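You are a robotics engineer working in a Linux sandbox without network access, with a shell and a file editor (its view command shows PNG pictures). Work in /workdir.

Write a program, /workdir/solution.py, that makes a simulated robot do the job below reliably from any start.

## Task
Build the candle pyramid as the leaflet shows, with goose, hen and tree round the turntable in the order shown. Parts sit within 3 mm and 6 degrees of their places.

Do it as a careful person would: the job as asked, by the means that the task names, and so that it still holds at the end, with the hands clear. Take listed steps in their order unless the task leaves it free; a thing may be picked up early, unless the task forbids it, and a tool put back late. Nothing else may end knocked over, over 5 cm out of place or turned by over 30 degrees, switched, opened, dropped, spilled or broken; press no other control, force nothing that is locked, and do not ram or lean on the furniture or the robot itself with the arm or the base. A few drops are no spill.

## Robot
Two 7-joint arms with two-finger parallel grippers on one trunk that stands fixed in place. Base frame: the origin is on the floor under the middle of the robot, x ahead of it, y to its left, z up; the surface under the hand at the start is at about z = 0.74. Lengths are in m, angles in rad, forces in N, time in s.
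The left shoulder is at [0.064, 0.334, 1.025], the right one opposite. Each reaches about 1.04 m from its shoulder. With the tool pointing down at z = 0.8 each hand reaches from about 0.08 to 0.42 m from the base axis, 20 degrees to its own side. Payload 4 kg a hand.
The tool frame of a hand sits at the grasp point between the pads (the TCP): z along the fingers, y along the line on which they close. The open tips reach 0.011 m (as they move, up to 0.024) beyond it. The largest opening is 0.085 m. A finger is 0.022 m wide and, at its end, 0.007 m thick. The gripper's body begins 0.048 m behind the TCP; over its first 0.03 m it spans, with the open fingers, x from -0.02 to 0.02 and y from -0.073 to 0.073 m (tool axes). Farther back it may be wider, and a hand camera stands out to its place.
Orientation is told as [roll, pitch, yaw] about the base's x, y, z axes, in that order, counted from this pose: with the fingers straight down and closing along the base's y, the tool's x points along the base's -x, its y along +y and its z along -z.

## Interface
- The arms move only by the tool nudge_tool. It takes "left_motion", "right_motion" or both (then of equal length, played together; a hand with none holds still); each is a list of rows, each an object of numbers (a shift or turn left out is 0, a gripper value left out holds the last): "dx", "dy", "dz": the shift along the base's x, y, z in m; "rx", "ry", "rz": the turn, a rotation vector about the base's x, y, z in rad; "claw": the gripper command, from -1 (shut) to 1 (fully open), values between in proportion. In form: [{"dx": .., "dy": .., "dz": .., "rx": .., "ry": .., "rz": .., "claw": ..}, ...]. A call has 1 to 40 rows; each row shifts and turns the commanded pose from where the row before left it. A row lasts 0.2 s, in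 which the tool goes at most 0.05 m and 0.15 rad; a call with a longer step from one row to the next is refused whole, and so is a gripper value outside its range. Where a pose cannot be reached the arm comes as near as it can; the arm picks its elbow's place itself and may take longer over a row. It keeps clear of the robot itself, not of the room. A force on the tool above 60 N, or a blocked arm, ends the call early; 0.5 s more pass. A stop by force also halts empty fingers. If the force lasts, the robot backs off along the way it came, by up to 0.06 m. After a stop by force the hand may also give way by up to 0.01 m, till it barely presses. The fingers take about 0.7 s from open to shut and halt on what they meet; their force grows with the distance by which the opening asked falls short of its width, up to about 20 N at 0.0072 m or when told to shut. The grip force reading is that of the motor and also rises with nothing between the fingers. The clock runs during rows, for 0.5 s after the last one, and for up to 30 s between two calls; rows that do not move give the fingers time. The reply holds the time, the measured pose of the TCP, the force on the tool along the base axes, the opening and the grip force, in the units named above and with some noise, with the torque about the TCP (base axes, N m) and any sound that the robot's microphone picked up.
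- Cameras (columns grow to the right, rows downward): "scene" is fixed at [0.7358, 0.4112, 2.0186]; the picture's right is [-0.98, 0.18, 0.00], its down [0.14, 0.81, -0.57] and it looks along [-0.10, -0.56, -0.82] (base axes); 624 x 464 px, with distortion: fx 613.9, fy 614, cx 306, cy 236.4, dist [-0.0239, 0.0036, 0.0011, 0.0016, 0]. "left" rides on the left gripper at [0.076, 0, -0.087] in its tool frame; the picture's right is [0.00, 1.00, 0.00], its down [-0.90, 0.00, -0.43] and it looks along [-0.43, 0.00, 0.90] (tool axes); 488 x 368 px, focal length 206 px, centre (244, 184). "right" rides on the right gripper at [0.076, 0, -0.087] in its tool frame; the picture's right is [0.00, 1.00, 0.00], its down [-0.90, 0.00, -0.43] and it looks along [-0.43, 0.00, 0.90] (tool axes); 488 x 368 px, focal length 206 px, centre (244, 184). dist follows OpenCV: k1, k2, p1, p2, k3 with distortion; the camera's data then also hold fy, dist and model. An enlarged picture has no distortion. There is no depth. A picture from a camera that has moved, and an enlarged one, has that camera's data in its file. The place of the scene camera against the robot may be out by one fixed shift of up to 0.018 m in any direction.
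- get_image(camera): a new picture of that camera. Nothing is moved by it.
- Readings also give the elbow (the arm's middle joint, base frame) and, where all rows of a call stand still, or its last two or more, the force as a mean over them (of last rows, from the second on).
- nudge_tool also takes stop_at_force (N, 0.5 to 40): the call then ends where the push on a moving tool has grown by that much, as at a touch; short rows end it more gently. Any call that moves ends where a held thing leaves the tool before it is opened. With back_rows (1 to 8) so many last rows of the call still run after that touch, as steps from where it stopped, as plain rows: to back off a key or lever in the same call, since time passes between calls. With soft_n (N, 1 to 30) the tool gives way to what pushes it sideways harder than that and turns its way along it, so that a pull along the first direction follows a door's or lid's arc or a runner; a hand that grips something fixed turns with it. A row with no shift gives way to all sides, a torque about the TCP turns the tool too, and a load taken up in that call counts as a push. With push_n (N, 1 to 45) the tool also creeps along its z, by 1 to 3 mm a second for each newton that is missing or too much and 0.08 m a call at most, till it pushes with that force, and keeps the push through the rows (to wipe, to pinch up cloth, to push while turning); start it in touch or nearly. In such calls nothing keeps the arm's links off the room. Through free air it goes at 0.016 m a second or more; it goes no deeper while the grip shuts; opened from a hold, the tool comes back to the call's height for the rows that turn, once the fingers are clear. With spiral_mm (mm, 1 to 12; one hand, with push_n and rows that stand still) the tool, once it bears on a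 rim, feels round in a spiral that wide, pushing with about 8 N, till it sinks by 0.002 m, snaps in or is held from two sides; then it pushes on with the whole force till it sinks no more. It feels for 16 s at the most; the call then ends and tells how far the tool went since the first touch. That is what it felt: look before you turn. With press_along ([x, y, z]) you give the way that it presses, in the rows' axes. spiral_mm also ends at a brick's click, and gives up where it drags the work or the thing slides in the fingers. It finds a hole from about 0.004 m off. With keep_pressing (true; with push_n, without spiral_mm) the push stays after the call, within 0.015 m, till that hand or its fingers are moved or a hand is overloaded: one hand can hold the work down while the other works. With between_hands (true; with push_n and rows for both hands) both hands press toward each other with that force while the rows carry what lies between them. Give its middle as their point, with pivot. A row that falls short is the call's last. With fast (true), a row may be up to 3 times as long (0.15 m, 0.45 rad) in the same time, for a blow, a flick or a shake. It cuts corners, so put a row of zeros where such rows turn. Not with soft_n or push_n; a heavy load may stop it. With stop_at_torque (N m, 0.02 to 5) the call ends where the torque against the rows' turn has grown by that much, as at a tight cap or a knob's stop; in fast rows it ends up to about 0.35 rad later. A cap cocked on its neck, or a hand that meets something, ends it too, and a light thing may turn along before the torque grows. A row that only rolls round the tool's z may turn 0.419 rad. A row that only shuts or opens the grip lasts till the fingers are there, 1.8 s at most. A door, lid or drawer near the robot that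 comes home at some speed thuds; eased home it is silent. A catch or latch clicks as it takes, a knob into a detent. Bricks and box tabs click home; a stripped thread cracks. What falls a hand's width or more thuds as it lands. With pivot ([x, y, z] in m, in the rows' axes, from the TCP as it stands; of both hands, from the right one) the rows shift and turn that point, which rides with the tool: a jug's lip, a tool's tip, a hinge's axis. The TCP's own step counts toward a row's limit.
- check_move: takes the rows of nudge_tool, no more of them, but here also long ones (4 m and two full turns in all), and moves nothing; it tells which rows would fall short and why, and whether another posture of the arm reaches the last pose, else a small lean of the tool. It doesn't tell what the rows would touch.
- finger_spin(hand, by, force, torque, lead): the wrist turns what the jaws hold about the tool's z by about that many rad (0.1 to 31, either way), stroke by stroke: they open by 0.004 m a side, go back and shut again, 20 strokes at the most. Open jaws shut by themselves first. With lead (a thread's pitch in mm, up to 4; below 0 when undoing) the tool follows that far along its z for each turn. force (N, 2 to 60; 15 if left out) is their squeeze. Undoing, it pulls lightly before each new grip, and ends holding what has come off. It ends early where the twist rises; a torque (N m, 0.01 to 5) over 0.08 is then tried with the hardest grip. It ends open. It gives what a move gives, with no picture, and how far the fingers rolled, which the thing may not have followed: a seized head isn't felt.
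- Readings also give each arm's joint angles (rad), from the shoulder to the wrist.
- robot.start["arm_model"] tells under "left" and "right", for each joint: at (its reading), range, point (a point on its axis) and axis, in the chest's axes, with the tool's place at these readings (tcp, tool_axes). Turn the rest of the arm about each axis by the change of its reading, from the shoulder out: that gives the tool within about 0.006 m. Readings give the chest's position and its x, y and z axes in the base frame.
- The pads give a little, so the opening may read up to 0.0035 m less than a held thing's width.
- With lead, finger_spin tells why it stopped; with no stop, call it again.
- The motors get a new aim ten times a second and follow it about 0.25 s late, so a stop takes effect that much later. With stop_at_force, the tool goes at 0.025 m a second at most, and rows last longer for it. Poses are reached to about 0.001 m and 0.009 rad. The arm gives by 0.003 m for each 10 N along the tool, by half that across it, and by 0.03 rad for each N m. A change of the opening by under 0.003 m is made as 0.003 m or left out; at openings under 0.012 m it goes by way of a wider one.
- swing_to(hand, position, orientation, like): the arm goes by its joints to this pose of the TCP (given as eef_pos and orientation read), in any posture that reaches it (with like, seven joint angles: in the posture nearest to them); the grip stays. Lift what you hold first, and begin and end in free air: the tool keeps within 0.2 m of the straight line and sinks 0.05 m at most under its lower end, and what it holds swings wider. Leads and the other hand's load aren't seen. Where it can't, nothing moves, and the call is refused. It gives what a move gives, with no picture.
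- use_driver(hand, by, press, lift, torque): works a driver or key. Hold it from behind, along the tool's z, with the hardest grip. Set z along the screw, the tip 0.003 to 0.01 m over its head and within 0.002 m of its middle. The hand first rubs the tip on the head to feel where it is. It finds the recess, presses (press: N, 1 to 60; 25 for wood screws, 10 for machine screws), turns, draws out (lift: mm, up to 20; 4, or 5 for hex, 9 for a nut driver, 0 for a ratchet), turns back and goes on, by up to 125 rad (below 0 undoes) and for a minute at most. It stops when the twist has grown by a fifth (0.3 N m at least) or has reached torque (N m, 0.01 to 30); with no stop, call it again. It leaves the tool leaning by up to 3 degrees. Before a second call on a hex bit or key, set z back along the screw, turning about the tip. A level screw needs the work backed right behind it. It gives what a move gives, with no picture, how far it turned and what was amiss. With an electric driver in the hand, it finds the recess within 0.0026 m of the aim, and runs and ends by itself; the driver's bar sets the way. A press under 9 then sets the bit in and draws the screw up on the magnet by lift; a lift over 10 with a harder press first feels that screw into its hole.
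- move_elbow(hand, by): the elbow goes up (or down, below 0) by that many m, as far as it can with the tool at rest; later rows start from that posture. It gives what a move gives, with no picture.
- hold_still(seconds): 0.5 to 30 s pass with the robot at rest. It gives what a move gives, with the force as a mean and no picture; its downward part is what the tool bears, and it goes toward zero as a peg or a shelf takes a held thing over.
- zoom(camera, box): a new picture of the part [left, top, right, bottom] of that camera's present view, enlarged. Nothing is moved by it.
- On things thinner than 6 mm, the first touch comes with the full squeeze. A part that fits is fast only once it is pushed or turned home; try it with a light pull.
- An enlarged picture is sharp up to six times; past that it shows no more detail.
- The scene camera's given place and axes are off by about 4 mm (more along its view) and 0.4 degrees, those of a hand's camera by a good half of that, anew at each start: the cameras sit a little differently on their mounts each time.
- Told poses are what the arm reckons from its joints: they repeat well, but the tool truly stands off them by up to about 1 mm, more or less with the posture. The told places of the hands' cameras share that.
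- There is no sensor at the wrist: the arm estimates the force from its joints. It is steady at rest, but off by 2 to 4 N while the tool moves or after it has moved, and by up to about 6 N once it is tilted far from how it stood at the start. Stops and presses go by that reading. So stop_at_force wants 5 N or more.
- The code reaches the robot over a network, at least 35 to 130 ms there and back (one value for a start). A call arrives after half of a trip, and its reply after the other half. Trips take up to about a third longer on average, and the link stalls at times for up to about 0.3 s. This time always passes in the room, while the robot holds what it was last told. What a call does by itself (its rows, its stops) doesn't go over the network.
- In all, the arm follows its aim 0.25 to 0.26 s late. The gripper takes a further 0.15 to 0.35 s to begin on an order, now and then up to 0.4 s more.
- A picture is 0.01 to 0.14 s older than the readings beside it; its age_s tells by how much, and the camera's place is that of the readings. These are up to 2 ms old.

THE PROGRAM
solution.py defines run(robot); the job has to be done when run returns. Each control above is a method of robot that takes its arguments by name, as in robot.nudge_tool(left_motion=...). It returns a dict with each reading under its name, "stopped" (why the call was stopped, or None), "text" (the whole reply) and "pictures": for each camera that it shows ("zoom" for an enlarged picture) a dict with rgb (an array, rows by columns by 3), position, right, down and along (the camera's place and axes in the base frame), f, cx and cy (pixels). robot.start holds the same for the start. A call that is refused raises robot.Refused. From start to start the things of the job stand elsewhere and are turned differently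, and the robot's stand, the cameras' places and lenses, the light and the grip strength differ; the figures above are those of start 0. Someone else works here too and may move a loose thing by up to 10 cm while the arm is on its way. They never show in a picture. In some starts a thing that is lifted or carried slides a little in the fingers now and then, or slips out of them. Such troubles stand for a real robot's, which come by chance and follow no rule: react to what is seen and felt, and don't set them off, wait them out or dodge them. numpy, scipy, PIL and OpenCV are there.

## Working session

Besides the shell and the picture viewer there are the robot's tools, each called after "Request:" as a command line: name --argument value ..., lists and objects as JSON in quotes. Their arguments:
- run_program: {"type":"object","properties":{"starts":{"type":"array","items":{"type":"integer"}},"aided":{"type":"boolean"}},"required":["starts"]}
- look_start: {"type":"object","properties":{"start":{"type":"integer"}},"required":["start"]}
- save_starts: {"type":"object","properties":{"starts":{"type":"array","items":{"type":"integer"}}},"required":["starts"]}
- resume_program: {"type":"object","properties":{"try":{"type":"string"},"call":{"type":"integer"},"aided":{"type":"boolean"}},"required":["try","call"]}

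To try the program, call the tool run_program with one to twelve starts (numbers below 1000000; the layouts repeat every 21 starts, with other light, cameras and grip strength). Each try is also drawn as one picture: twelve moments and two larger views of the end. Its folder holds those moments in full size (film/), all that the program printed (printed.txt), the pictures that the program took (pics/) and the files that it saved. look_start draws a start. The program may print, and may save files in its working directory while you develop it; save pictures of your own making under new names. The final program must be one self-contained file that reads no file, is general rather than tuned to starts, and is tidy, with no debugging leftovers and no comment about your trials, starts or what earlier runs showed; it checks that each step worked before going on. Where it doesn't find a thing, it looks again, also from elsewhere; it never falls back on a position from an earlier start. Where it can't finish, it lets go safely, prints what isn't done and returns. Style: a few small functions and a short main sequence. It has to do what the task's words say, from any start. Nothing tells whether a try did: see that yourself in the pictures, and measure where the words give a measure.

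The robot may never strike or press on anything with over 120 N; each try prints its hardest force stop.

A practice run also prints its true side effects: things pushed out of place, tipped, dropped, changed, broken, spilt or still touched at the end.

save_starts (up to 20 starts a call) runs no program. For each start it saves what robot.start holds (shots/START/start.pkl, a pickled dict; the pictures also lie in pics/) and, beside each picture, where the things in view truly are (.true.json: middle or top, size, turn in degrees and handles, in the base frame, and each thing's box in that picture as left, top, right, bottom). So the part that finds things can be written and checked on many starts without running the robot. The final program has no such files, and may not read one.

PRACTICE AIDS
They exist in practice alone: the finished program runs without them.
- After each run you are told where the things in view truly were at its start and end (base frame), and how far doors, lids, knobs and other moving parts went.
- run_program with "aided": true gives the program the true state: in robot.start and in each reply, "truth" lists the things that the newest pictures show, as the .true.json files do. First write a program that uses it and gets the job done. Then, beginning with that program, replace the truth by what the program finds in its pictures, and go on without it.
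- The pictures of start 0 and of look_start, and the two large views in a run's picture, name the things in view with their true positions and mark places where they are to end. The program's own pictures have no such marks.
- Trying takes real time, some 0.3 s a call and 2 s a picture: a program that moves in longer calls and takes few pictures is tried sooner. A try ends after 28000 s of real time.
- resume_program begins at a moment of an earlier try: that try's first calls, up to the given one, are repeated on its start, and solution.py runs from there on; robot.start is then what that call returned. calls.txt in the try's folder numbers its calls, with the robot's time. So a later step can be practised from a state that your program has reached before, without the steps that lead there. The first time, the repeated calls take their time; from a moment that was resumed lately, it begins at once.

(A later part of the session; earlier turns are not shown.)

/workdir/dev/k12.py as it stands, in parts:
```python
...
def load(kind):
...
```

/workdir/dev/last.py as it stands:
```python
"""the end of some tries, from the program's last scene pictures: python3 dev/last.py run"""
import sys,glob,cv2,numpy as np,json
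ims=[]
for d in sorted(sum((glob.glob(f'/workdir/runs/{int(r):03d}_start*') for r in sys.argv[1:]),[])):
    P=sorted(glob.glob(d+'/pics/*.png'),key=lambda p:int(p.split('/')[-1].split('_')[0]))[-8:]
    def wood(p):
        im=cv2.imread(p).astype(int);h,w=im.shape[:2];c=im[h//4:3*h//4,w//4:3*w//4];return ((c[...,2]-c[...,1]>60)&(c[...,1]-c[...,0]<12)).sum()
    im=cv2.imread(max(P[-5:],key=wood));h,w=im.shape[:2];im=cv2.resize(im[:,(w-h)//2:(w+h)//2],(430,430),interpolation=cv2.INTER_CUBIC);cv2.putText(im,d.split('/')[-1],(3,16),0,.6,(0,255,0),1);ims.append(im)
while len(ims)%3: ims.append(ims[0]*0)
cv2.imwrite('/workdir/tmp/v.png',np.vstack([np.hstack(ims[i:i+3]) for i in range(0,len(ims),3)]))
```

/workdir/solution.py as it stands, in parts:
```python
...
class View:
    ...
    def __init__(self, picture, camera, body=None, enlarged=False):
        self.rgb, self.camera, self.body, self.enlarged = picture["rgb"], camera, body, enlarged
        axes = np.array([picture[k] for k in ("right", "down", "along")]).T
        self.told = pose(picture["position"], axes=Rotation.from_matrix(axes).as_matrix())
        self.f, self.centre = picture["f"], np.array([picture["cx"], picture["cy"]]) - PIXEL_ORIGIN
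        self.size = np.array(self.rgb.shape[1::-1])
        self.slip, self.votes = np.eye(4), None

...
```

View /workdir/tmp/v.png

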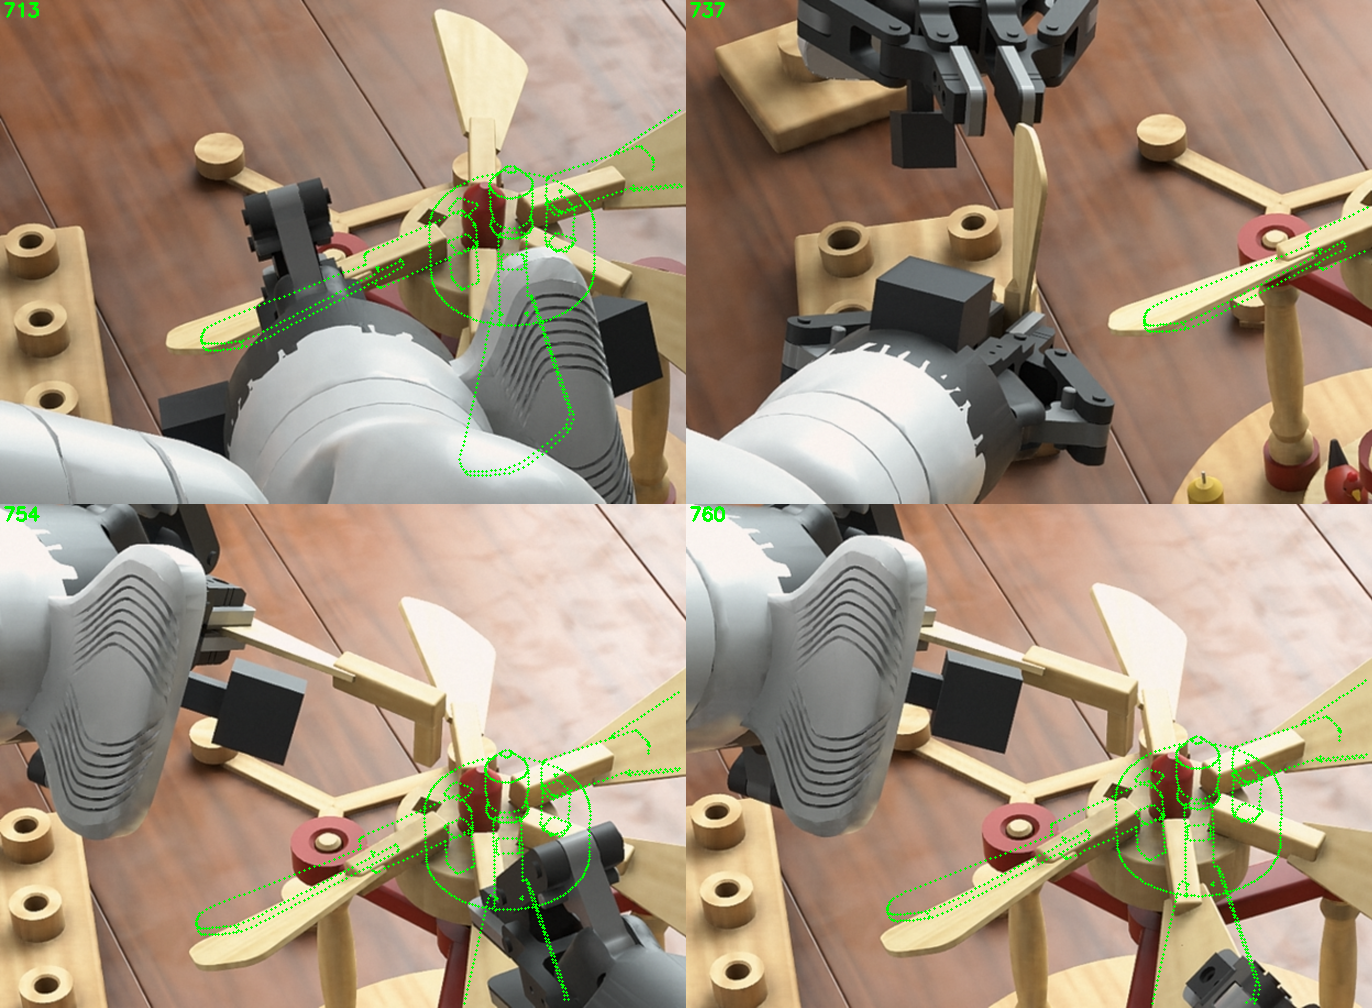

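Request:
run_program --starts '[127,128,129,139,140]'

```text
start 127: the program ran to its end; ended at 980 s after 703 calls; force stops 0; side effects: none; picture: runs/034_start127/film.png
truly, at the start (base frame, m): pyramid base middle [0.651, 0.102, 0.764], turned -94.0 degrees; turned column middle [0.657, 0.39, 0.82], turned -108.0 degrees; pyramid candle middle [0.6, 0.408, 0.791], turned -108.0 degrees; turned column middle [0.64, 0.338, 0.82], turned -108.0 degrees; pyramid candle middle [0.583, 0.356, 0.791], turned -108.0 degrees; turned column middle [0.623, 0.285, 0.82], turned -108.0 degrees; pyramid candle middle [0.566, 0.304, 0.791], turned -108.0 degrees; pyramid turntable middle [0.778, 0.542, 0.82], turned 37.0 degrees; wooden goose middle [0.592, -0.117, 0.765], turned 108.0 degrees; wooden hen middle [0.877, -0.227, 0.759], turned -55.0 degrees; wooden apple tree middle [0.61, -0.32, 0.765], turned -13.0 degrees; pyramid yoke middle [0.948, 0.3, 0.76], turned -154.0 degrees; vane hub middle [0.609, -0.203, 0.767], turned -122.0 degrees; pyramid vane middle [0.824, 0.111, 0.751], turned 59.0 degrees; pyramid vane middle [0.768, -0.158, 0.772], turned -5.0 degrees; pyramid vane middle [0.764, -0.212, 0.772], turned -5.0 degrees
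truly, at the end (base frame, m): pyramid base middle [0.651, 0.102, 0.764], turned -94.0 degrees; turned column middle [0.725, 0.097, 0.837], turned -108.0 degrees; pyramid candle middle [0.704, 0.18, 0.809], turned -149.0 degrees; turned column middle [0.618, 0.168, 0.837], turned -134.0 degrees; pyramid candle middle [0.557, 0.108, 0.809], turned -75.0 degrees; turned column middle [0.609, 0.04, 0.837], turned -85.0 degrees; pyramid candle middle [0.692, 0.017, 0.809], turned -122.0 degrees; pyramid turntable middle [0.65, 0.101, 0.853], turned 62.0 degrees; wooden goose middle [0.651, 0.136, 0.818], turned -178.0 degrees; wooden apple tree middle [0.681, 0.086, 0.818], turned 157.0 degrees; pyramid yoke middle [0.64, 0.086, 0.895], turned 146.0 degrees; vane hub middle [0.651, 0.102, 0.946], turned -148.0 degrees; pyramid vane middle [0.59, 0.063, 0.944], turned -148.0 degrees; pyramid vane middle [0.715, 0.068, 0.944], turned -28.0 degrees; pyramid vane middle [0.712, 0.14, 0.944], turned 32.0 degrees; pyramid vane middle [0.654, 0.029, 0.944], turned -88.0 degrees
The pyramid is built.

start 128: the program ran to its end; ended at 1046 s after 735 calls; force stops 0; side effects: none; picture: runs/034_start128/film.png
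truly, at the start (base frame, m): pyramid base middle [0.702, 0.131, 0.764], turned -90.0 degrees; turned column middle [0.67, 0.4, 0.82], turned -90.0 degrees; pyramid candle middle [0.61, 0.4, 0.791], turned -90.0 degrees; turned column middle [0.67, 0.345, 0.82], turned -90.0 degrees; pyramid candle middle [0.61, 0.345, 0.791], turned -90.0 degrees; turned column middle [0.67, 0.29, 0.82], turned -90.0 degrees; pyramid candle middle [0.61, 0.29, 0.791], turned -90.0 degrees; pyramid turntable middle [0.525, 0.542, 0.82], turned -133.0 degrees; wooden goose middle [0.548, 0.101, 0.765], turned 132.0 degrees; wooden hen middle [0.533, 0.043, 0.759], turned 38.0 degrees; wooden apple tree middle [0.607, -0.311, 0.765], turned 72.0 degrees; pyramid yoke middle [0.818, 0.456, 0.751], turned -125.0 degrees; vane hub middle [0.601, -0.408, 0.767], turned 79.0 degrees; pyramid vane middle [0.752, -0.059, 0.772], turned 0.0 degrees; pyramid vane middle [0.752, -0.114, 0.772], turned 0.0 degrees; pyramid vane middle [0.888, -0.09, 0.751], turned -101.0 degrees
truly, at the end (base frame, m): pyramid base middle [0.701, 0.131, 0.764], turned -90.0 degrees; turned column middle [0.665, 0.195, 0.837], turned -59.0 degrees; pyramid candle middle [0.748, 0.212, 0.809], turned -68.0 degrees; turned column middle [0.664, 0.067, 0.837], turned -17.0 degrees; pyramid candle middle [0.748, 0.049, 0.809], turned -52.0 degrees; turned column middle [0.775, 0.131, 0.837], turned -84.0 degrees; pyramid candle middle [0.607, 0.131, 0.809], turned -101.0 degrees; pyramid turntable middle [0.702, 0.131, 0.853], turned 150.0 degrees; wooden goose middle [0.668, 0.133, 0.818], turned -89.0 degrees; wooden hen middle [0.718, 0.101, 0.812], turned 30.0 degrees; wooden apple tree middle [0.718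, 0.161, 0.818], turned 51.0 degrees; pyramid yoke middle [0.72, 0.131, 0.895], turned -90.0 degrees; vane hub middle [0.702, 0.131, 0.946], turned 46.0 degrees; pyramid vane middle [0.752, 0.183, 0.944], turned 46.0 degrees; pyramid vane middle [0.772, 0.114, 0.944], turned -14.0 degrees; pyramid vane middle [0.652, 0.079, 0.944], turned -134.0 degrees
The pyramid is built.

start 129: the program ran to its end; ended at 1038 s after 731 calls; force stops 0; side effects: none; picture: runs/034_start129/film.png
truly, at the start (base frame, m): pyramid base middle [0.704, 0.106, 0.764], turned -94.0 degrees; turned column middle [0.697, 0.4, 0.82], turned -86.0 degrees; pyramid candle middle [0.638, 0.396, 0.791], turned -86.0 degrees; turned column middle [0.702, 0.346, 0.82], turned -86.0 degrees; pyramid candle middle [0.642, 0.341, 0.791], turned -86.0 degrees; turned column middle [0.706, 0.291, 0.82], turned -86.0 degrees; pyramid candle middle [0.646, 0.286, 0.791], turned -86.0 degrees; pyramid turntable middle [0.545, 0.55, 0.821], turned -104.0 degrees; wooden goose middle [0.62, -0.066, 0.765], turned 165.0 degrees; wooden hen middle [0.571, -0.134, 0.759], turned -154.0 degrees; wooden apple tree middle [0.886, -0.438, 0.765], turned -23.0 degrees; pyramid yoke middle [0.856, 0.375, 0.762], turned 148.0 degrees; vane hub middle [0.549, -0.292, 0.767], turned 99.0 degrees; pyramid vane middle [0.751, -0.073, 0.772], turned -1.0 degrees; pyramid vane middle [0.751, -0.128, 0.772], turned -1.0 degrees; pyramid vane middle [0.679, -0.216, 0.76], turned 29.0 degrees
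truly, at the end (base frame, m): pyramid base middle [0.703, 0.106, 0.764], turned -94.0 degrees; turned column middle [0.67, 0.172, 0.837], turned -86.0 degrees; pyramid candle middle [0.756, 0.184, 0.809], turned -49.0 degrees; turned column middle [0.662, 0.044, 0.837], turned -32.0 degrees; pyramid candle middle [0.745, 0.022, 0.809], turned -75.0 degrees; turned column middle [0.777, 0.102, 0.837], turned 164.0 degrees; pyramid candle middle [0.61, 0.112, 0.809], turned -135.0 degrees; pyramid turntable middle [0.703, 0.106, 0.853], turned 177.0 degrees; wooden goose middle [0.707, 0.14, 0.818], turned 176.0 degrees; wooden hen middle [0.673, 0.092, 0.812], turned -64.0 degrees; wooden apple tree middle [0.732, 0.087, 0.818], turned 34.0 degrees; pyramid yoke middle [0.694, 0.09, 0.895], turned 147.0 degrees; vane hub middle [0.704, 0.107, 0.946], turned 88.0 degrees; pyramid vane middle [0.765, 0.068, 0.944], turned -32.0 degrees; pyramid vane middle [0.768, 0.14, 0.944], turned 28.0 degrees; pyramid vane middle [0.707, 0.179, 0.944], turned 88.0 degrees
The pyramid is built.

start 139: the program ran to its end; ended at 975 s after 704 calls; force stops 0; side effects: none; picture: runs/034_start139/film.png
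truly, at the start (base frame, m): pyramid base middle [0.767, 0.002, 0.764], turned -91.0 degrees; turned column middle [0.654, 0.284, 0.82], turned -103.0 degrees; pyramid candle middle [0.595, 0.297, 0.791], turned -103.0 degrees; turned column middle [0.642, 0.231, 0.82], turned -103.0 degrees; pyramid candle middle [0.583, 0.244, 0.791], turned -103.0 degrees; turned column middle [0.63, 0.177, 0.82], turned -103.0 degrees; pyramid candle middle [0.571, 0.19, 0.791], turned -103.0 degrees; pyramid turntable middle [0.64, 0.537, 0.819], turned -112.0 degrees; wooden goose middle [0.589, -0.116, 0.765], turned -173.0 degrees; wooden hen middle [0.596, 0.075, 0.759], turned 157.0 degrees; wooden apple tree middle [0.545, -0.432, 0.765], turned 87.0 degrees; pyramid yoke middle [0.935, 0.29, 0.752], turned -125.0 degrees; vane hub middle [0.704, -0.542, 0.767], turned 98.0 degrees; pyramid vane middle [0.73, -0.172, 0.772], turned 2.0 degrees; pyramid vane middle [0.561, -0.355, 0.751], turned -167.0 degrees; pyramid vane middle [0.736, -0.282, 0.772], turned 2.0 degrees
truly, at the end (base frame, m): pyramid base middle [0.767, 0.002, 0.764], turned -91.0 degrees; turned column middle [0.73, 0.067, 0.837], turned -117.0 degrees; pyramid candle middle [0.815, 0.083, 0.809], turned -81.0 degrees; turned column middle [0.841, 0.001, 0.837], turned -121.0 degrees; pyramid candle middle [0.673, 0.003, 0.809], turned -62.0 degrees; turned column middle [0.729, -0.061, 0.837], turned -121.0 degrees; pyramid candle middle [0.814, -0.08, 0.809], turned -150.0 degrees; pyramid turntable middle [0.767, 0.002, 0.853], turned -170.0 degrees; wooden goose middle [0.763, 0.036, 0.818], turned -170.0 degrees; wooden hen middle [0.739, -0.018, 0.812], turned -51.0 degrees; wooden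 apple tree middle [0.798, -0.01, 0.818], turned -105.0 degrees; pyramid yoke middle [0.757, -0.014, 0.895], turned 149.0 degrees; vane hub middle [0.767, 0.002, 0.946], turned 69.0 degrees; pyramid vane middle [0.741, -0.065, 0.944], turned -111.0 degrees; pyramid vane middle [0.696, -0.009, 0.944], turned -172.0 degrees; pyramid vane middle [0.793, 0.069, 0.944], turned 68.0 degrees
The pyramid is built.

start 140: the program ran to its end; ended at 987 s after 734 calls; force stops 0; side effects: none; picture: runs/034_start140/film.png
truly, at the start (base frame, m): pyramid base middle [0.401, 0.62, 0.764], turned -48.0 degrees; turned column middle [0.17, 0.815, 0.82], turned -48.0 degrees; pyramid candle middle [0.126, 0.775, 0.791], turned -48.0 degrees; turned column middle [0.207, 0.774, 0.82], turned -48.0 degrees; pyramid candle middle [0.162, 0.734, 0.791], turned -48.0 degrees; turned column middle [0.244, 0.734, 0.82], turned -48.0 degrees; pyramid candle middle [0.199, 0.693, 0.791], turned -48.0 degrees; pyramid turntable middle [0.103, 0.983, 0.82], turned -113.0 degrees; wooden goose middle [0.279, 0.486, 0.765], turned 37.0 degrees; wooden hen middle [0.523, 0.344, 0.759], turned 114.0 degrees; wooden apple tree middle [0.577, 0.266, 0.765], turned -104.0 degrees; pyramid yoke middle [0.334, 0.894, 0.75], turned 140.0 degrees; vane hub middle [0.66, 0.198, 0.767], turned 158.0 degrees; pyramid vane middle [0.529, 0.514, 0.772], turned 46.0 degrees; pyramid vane middle [0.569, 0.476, 0.772], turned 46.0 degrees; pyramid vane middle [0.784, 0.373, 0.751], turned -112.0 degrees
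truly, at the end (base frame, m): pyramid base middle [0.401, 0.62, 0.764], turned -48.0 degrees; turned column middle [0.456, 0.669, 0.837], turned -46.0 degrees; pyramid candle middle [0.331, 0.558, 0.809], turned -92.0 degrees; turned column middle [0.331, 0.644, 0.837], turned -107.0 degrees; pyramid candle middle [0.382, 0.712, 0.809], turned 15.0 degrees; turned column middle [0.416, 0.548, 0.837], turned 178.0 degrees; pyramid candle middle [0.491, 0.591, 0.809], turned -54.0 degrees; pyramid turntable middle [0.401, 0.62, 0.853], turned -123.0 degrees; wooden goose middle [0.397, 0.587, 0.818], turned -2.0 degrees; wooden hen middle [0.433, 0.633, 0.812], turned 117.0 degrees; wooden apple tree middle [0.373, 0.638, 0.818], turned -72.0 degrees; pyramid yoke middle [0.383, 0.627, 0.895], turned 72.0 degrees; vane hub middle [0.401, 0.62, 0.946], turned 25.0 degrees; pyramid vane middle [0.342, 0.662, 0.944], turned 145.0 degrees; pyramid vane middle [0.395, 0.548, 0.944], turned -95.0 degrees; pyramid vane middle [0.335, 0.591, 0.945], turned -156.0 degrees
The pyramid is built.
```

```bash
cd /workdir; export OPENBLAS_NUM_THREADS=1; python3 dev/last.py 34; tail -n 5 runs/034_start*/printed.txt; cmp solution.py tmp/final_v3.py && echo same; grep -n "open(\|pickle\|truth\|imwrite\|note(" solution.py | head; ls runs/034_start127/film
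```

```text
==> runs/034_start127/printed.txt <==
The pyramid is built.

==> runs/034_start128/printed.txt <==
The pyramid is built.

==> runs/034_start129/printed.txt <==
The pyramid is built.

==> runs/034_start139/printed.txt <==
The pyramid is built.

==> runs/034_start140/printed.txt <==
The pyramid is built.
same
00_0s.png
01_23s.png
02_70s.png
03_128s.png
04_182s.png
05_230s.png
06_318s.png
07_396s.png
08_554s.png
09_689s.png
10_912s.png
11_980s.png
```

View /workdir/tmp/v.png

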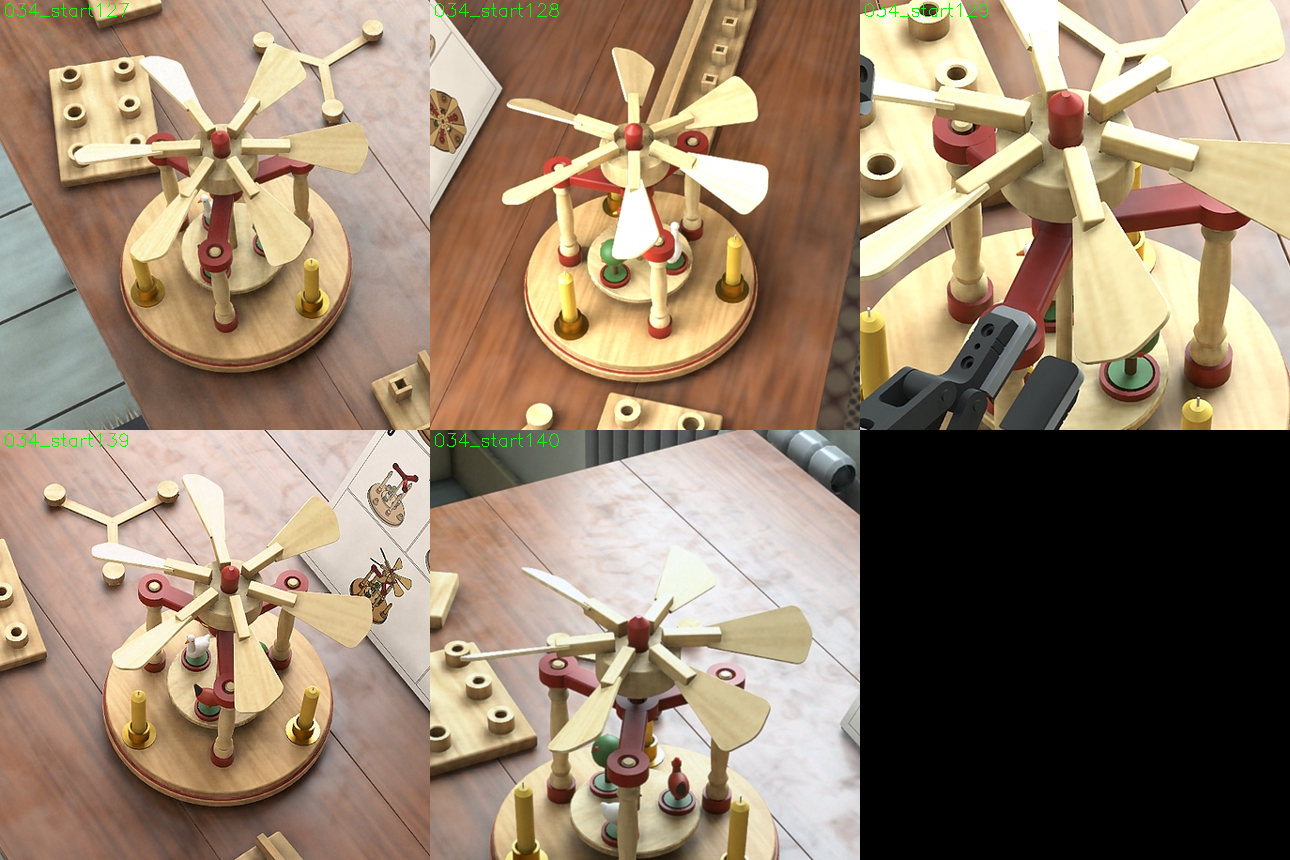

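View /workdir/runs/034_start127/film.png

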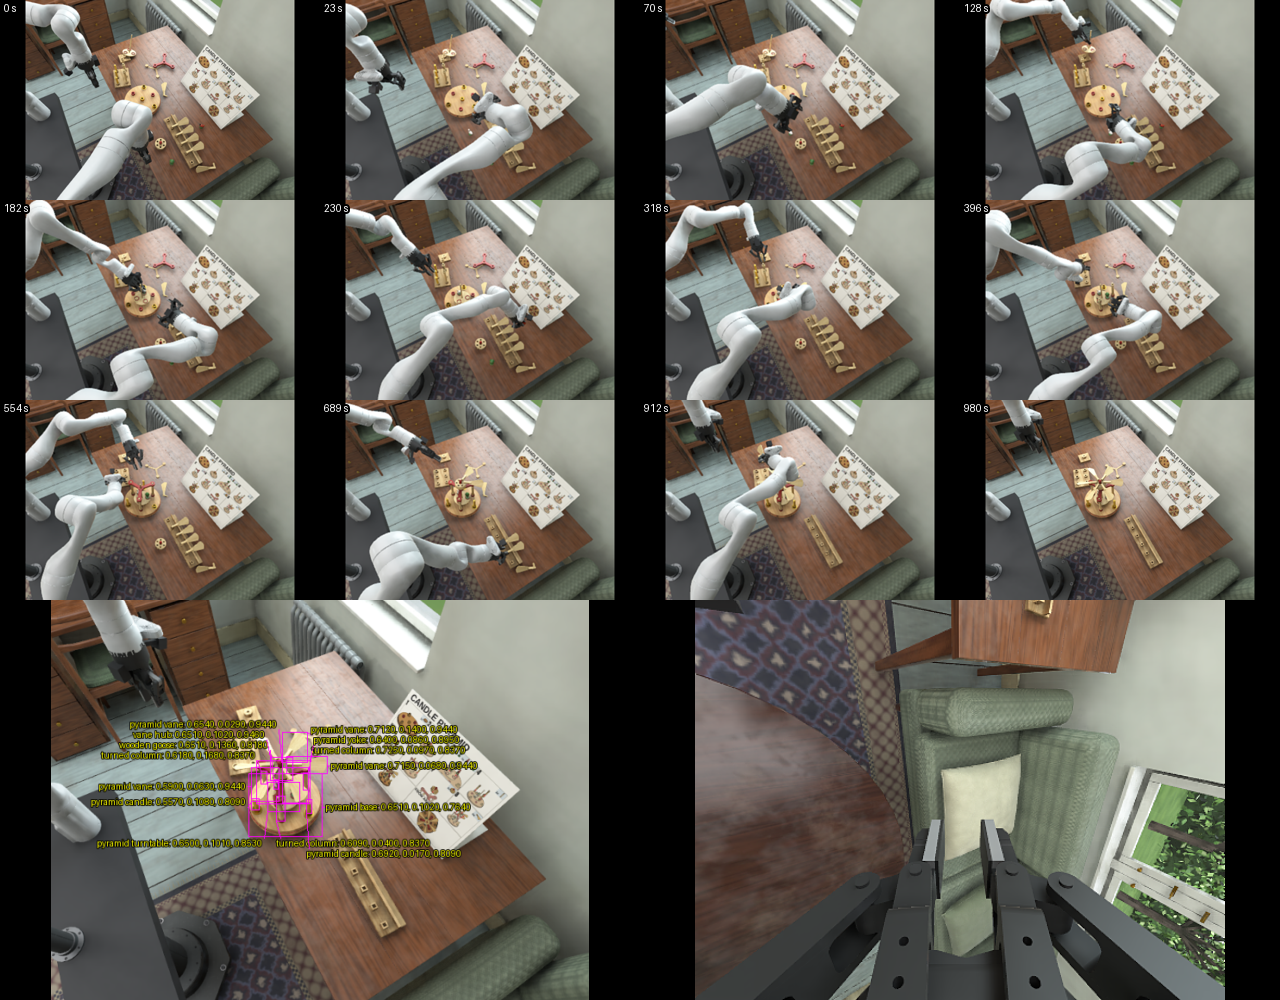

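```bash
cd /workdir; export OPENBLAS_NUM_THREADS=1; python3 - <<'E'
import glob,json,cv2,numpy as np
P=sorted(glob.glob('runs/034_start127/pics/*_zoom.png'),key=lambda p:int(p.split('/')[-1].split('_')[0]))
hen=np.array([0.65,0.101,0.81])+0.034*np.array([np.cos(np.radians(211)),np.sin(np.radians(211)),0])
out=[]
for p in P[len(P)//2:]:
    j=json.load(open(p[:-4]+'.json'));v=hen-j['position']
    z=v@j['along'];x=v@j['right']/z*j['f']+j['cx'];y=v@j['down']/z*j['f']+j['cy']
    im=cv2.imread(p);h,w=im.shape[:2];r=int(0.045/max(z,1e-3)*j['f'])
    if 0<z<0.6 and 20<x<w-20 and 20<y<h-20:
        c=cv2.copyMakeBorder(im,r,r,r,r,cv2.BORDER_CONSTANT)[int(y):int(y)+2*r,int(x):int(x)+2*r]
        c=cv2.resize(c,(300,300),interpolation=cv2.INTER_CUBIC);cv2.putText(c,p.split('/')[-1],(3,16),0,.5,(0,255,0),1);out.append(c)
print(len(out),P[-1])
out=out[-12:]
while len(out)%4: out.append(out[0]*0)
cv2.imwrite('tmp/v.png',np.vstack([np.hstack(out[i:i+4]) for i in range(0,len(out),4)]))
E
python3 -m py_compile solution.py && wc -l solution.py; grep -n "#" solution.py | grep -i "start [0-9]\|trial\|run [0-9]\|debug" | head; head -30 solution.py
```

```text
43 runs/034_start127/pics/753_zoom.png
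2734 solution.py
"""Build the candle pyramid with two arms.

The kit is known by its shapes. It is found in the pictures by colour and fitted to their edges, which also corrects
the cameras. Each part is then picked, passed to the other hand if it has to be, lined up with its seat in close
pictures of both, lowered home and looked at again. After any setback, and at the end, everything is looked over.
The main sequence is at the foot of this file.
"""
import contextlib
import functools
import itertools
import types

import cv2
import numpy as np
from scipy.sparse.csgraph import dijkstra
from scipy.spatial import ConvexHull, cKDTree
from scipy.spatial.transform import Rotation

MM, DEG = 1e-3, np.pi / 180
X, Y, Z = np.eye(3)
CHANCE = np.random.default_rng(0)

TABLE = 0.74                                        # rough height of the table's top
PIXEL_ORIGIN = 0.5                                  # told centres count from the first pixel's corner
EDGE_FLOOR = 0.012                                  # weakest step of log colour that counts as an edge
SURE = 0.6                                          # share of a thing's edges that must be seen to believe in it
DOUBT = 0.36                                        # share under which a thing is not where it was thought to be
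VIEW_SLIP = np.repeat([1 * MM, 0.1 * DEG], 3)       # how far a camera's pose may be out from view to view
HEADROOM = 0.24                                     # height kept over the table while things on it are unknown
TRAVEL_ROOM = 0.02                                  # room kept round the arm and its load on the way
```

View /workdir/tmp/v.png

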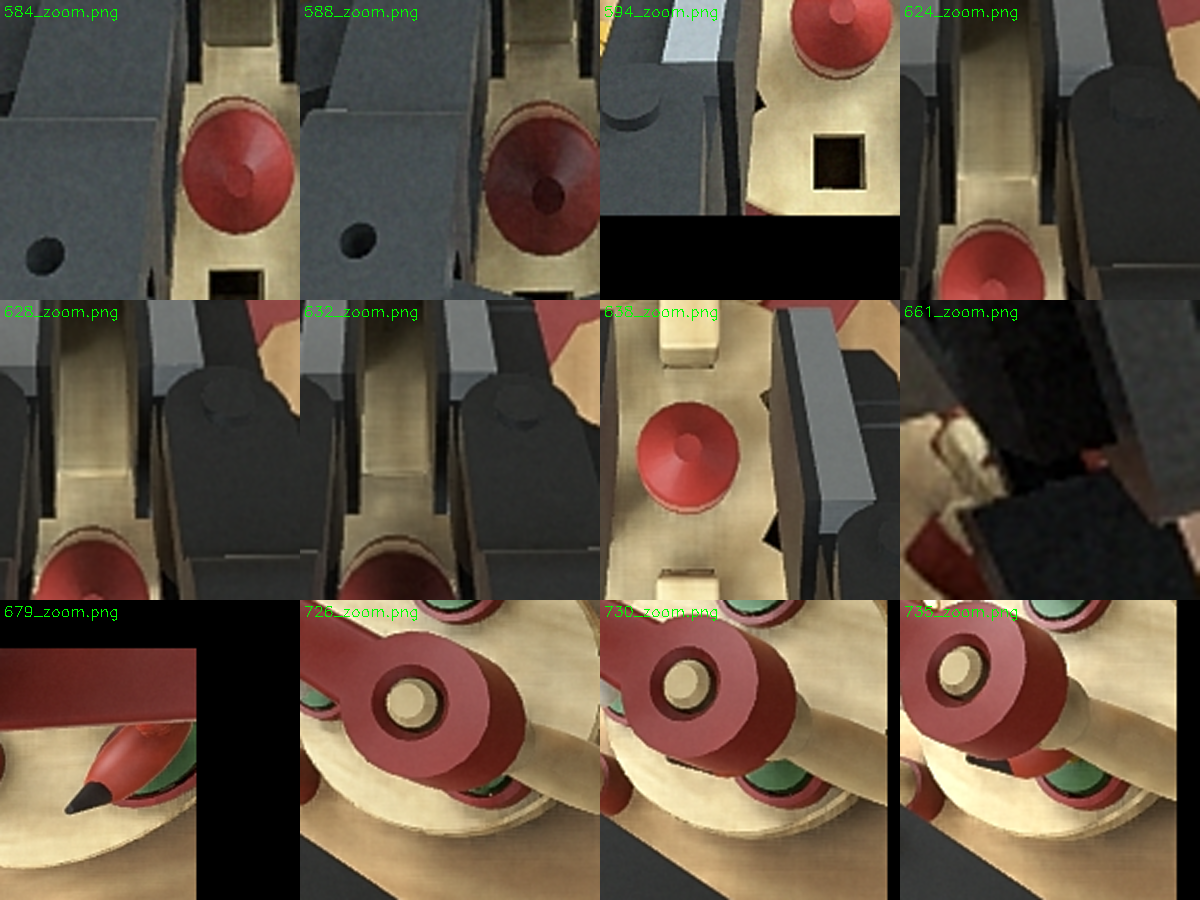

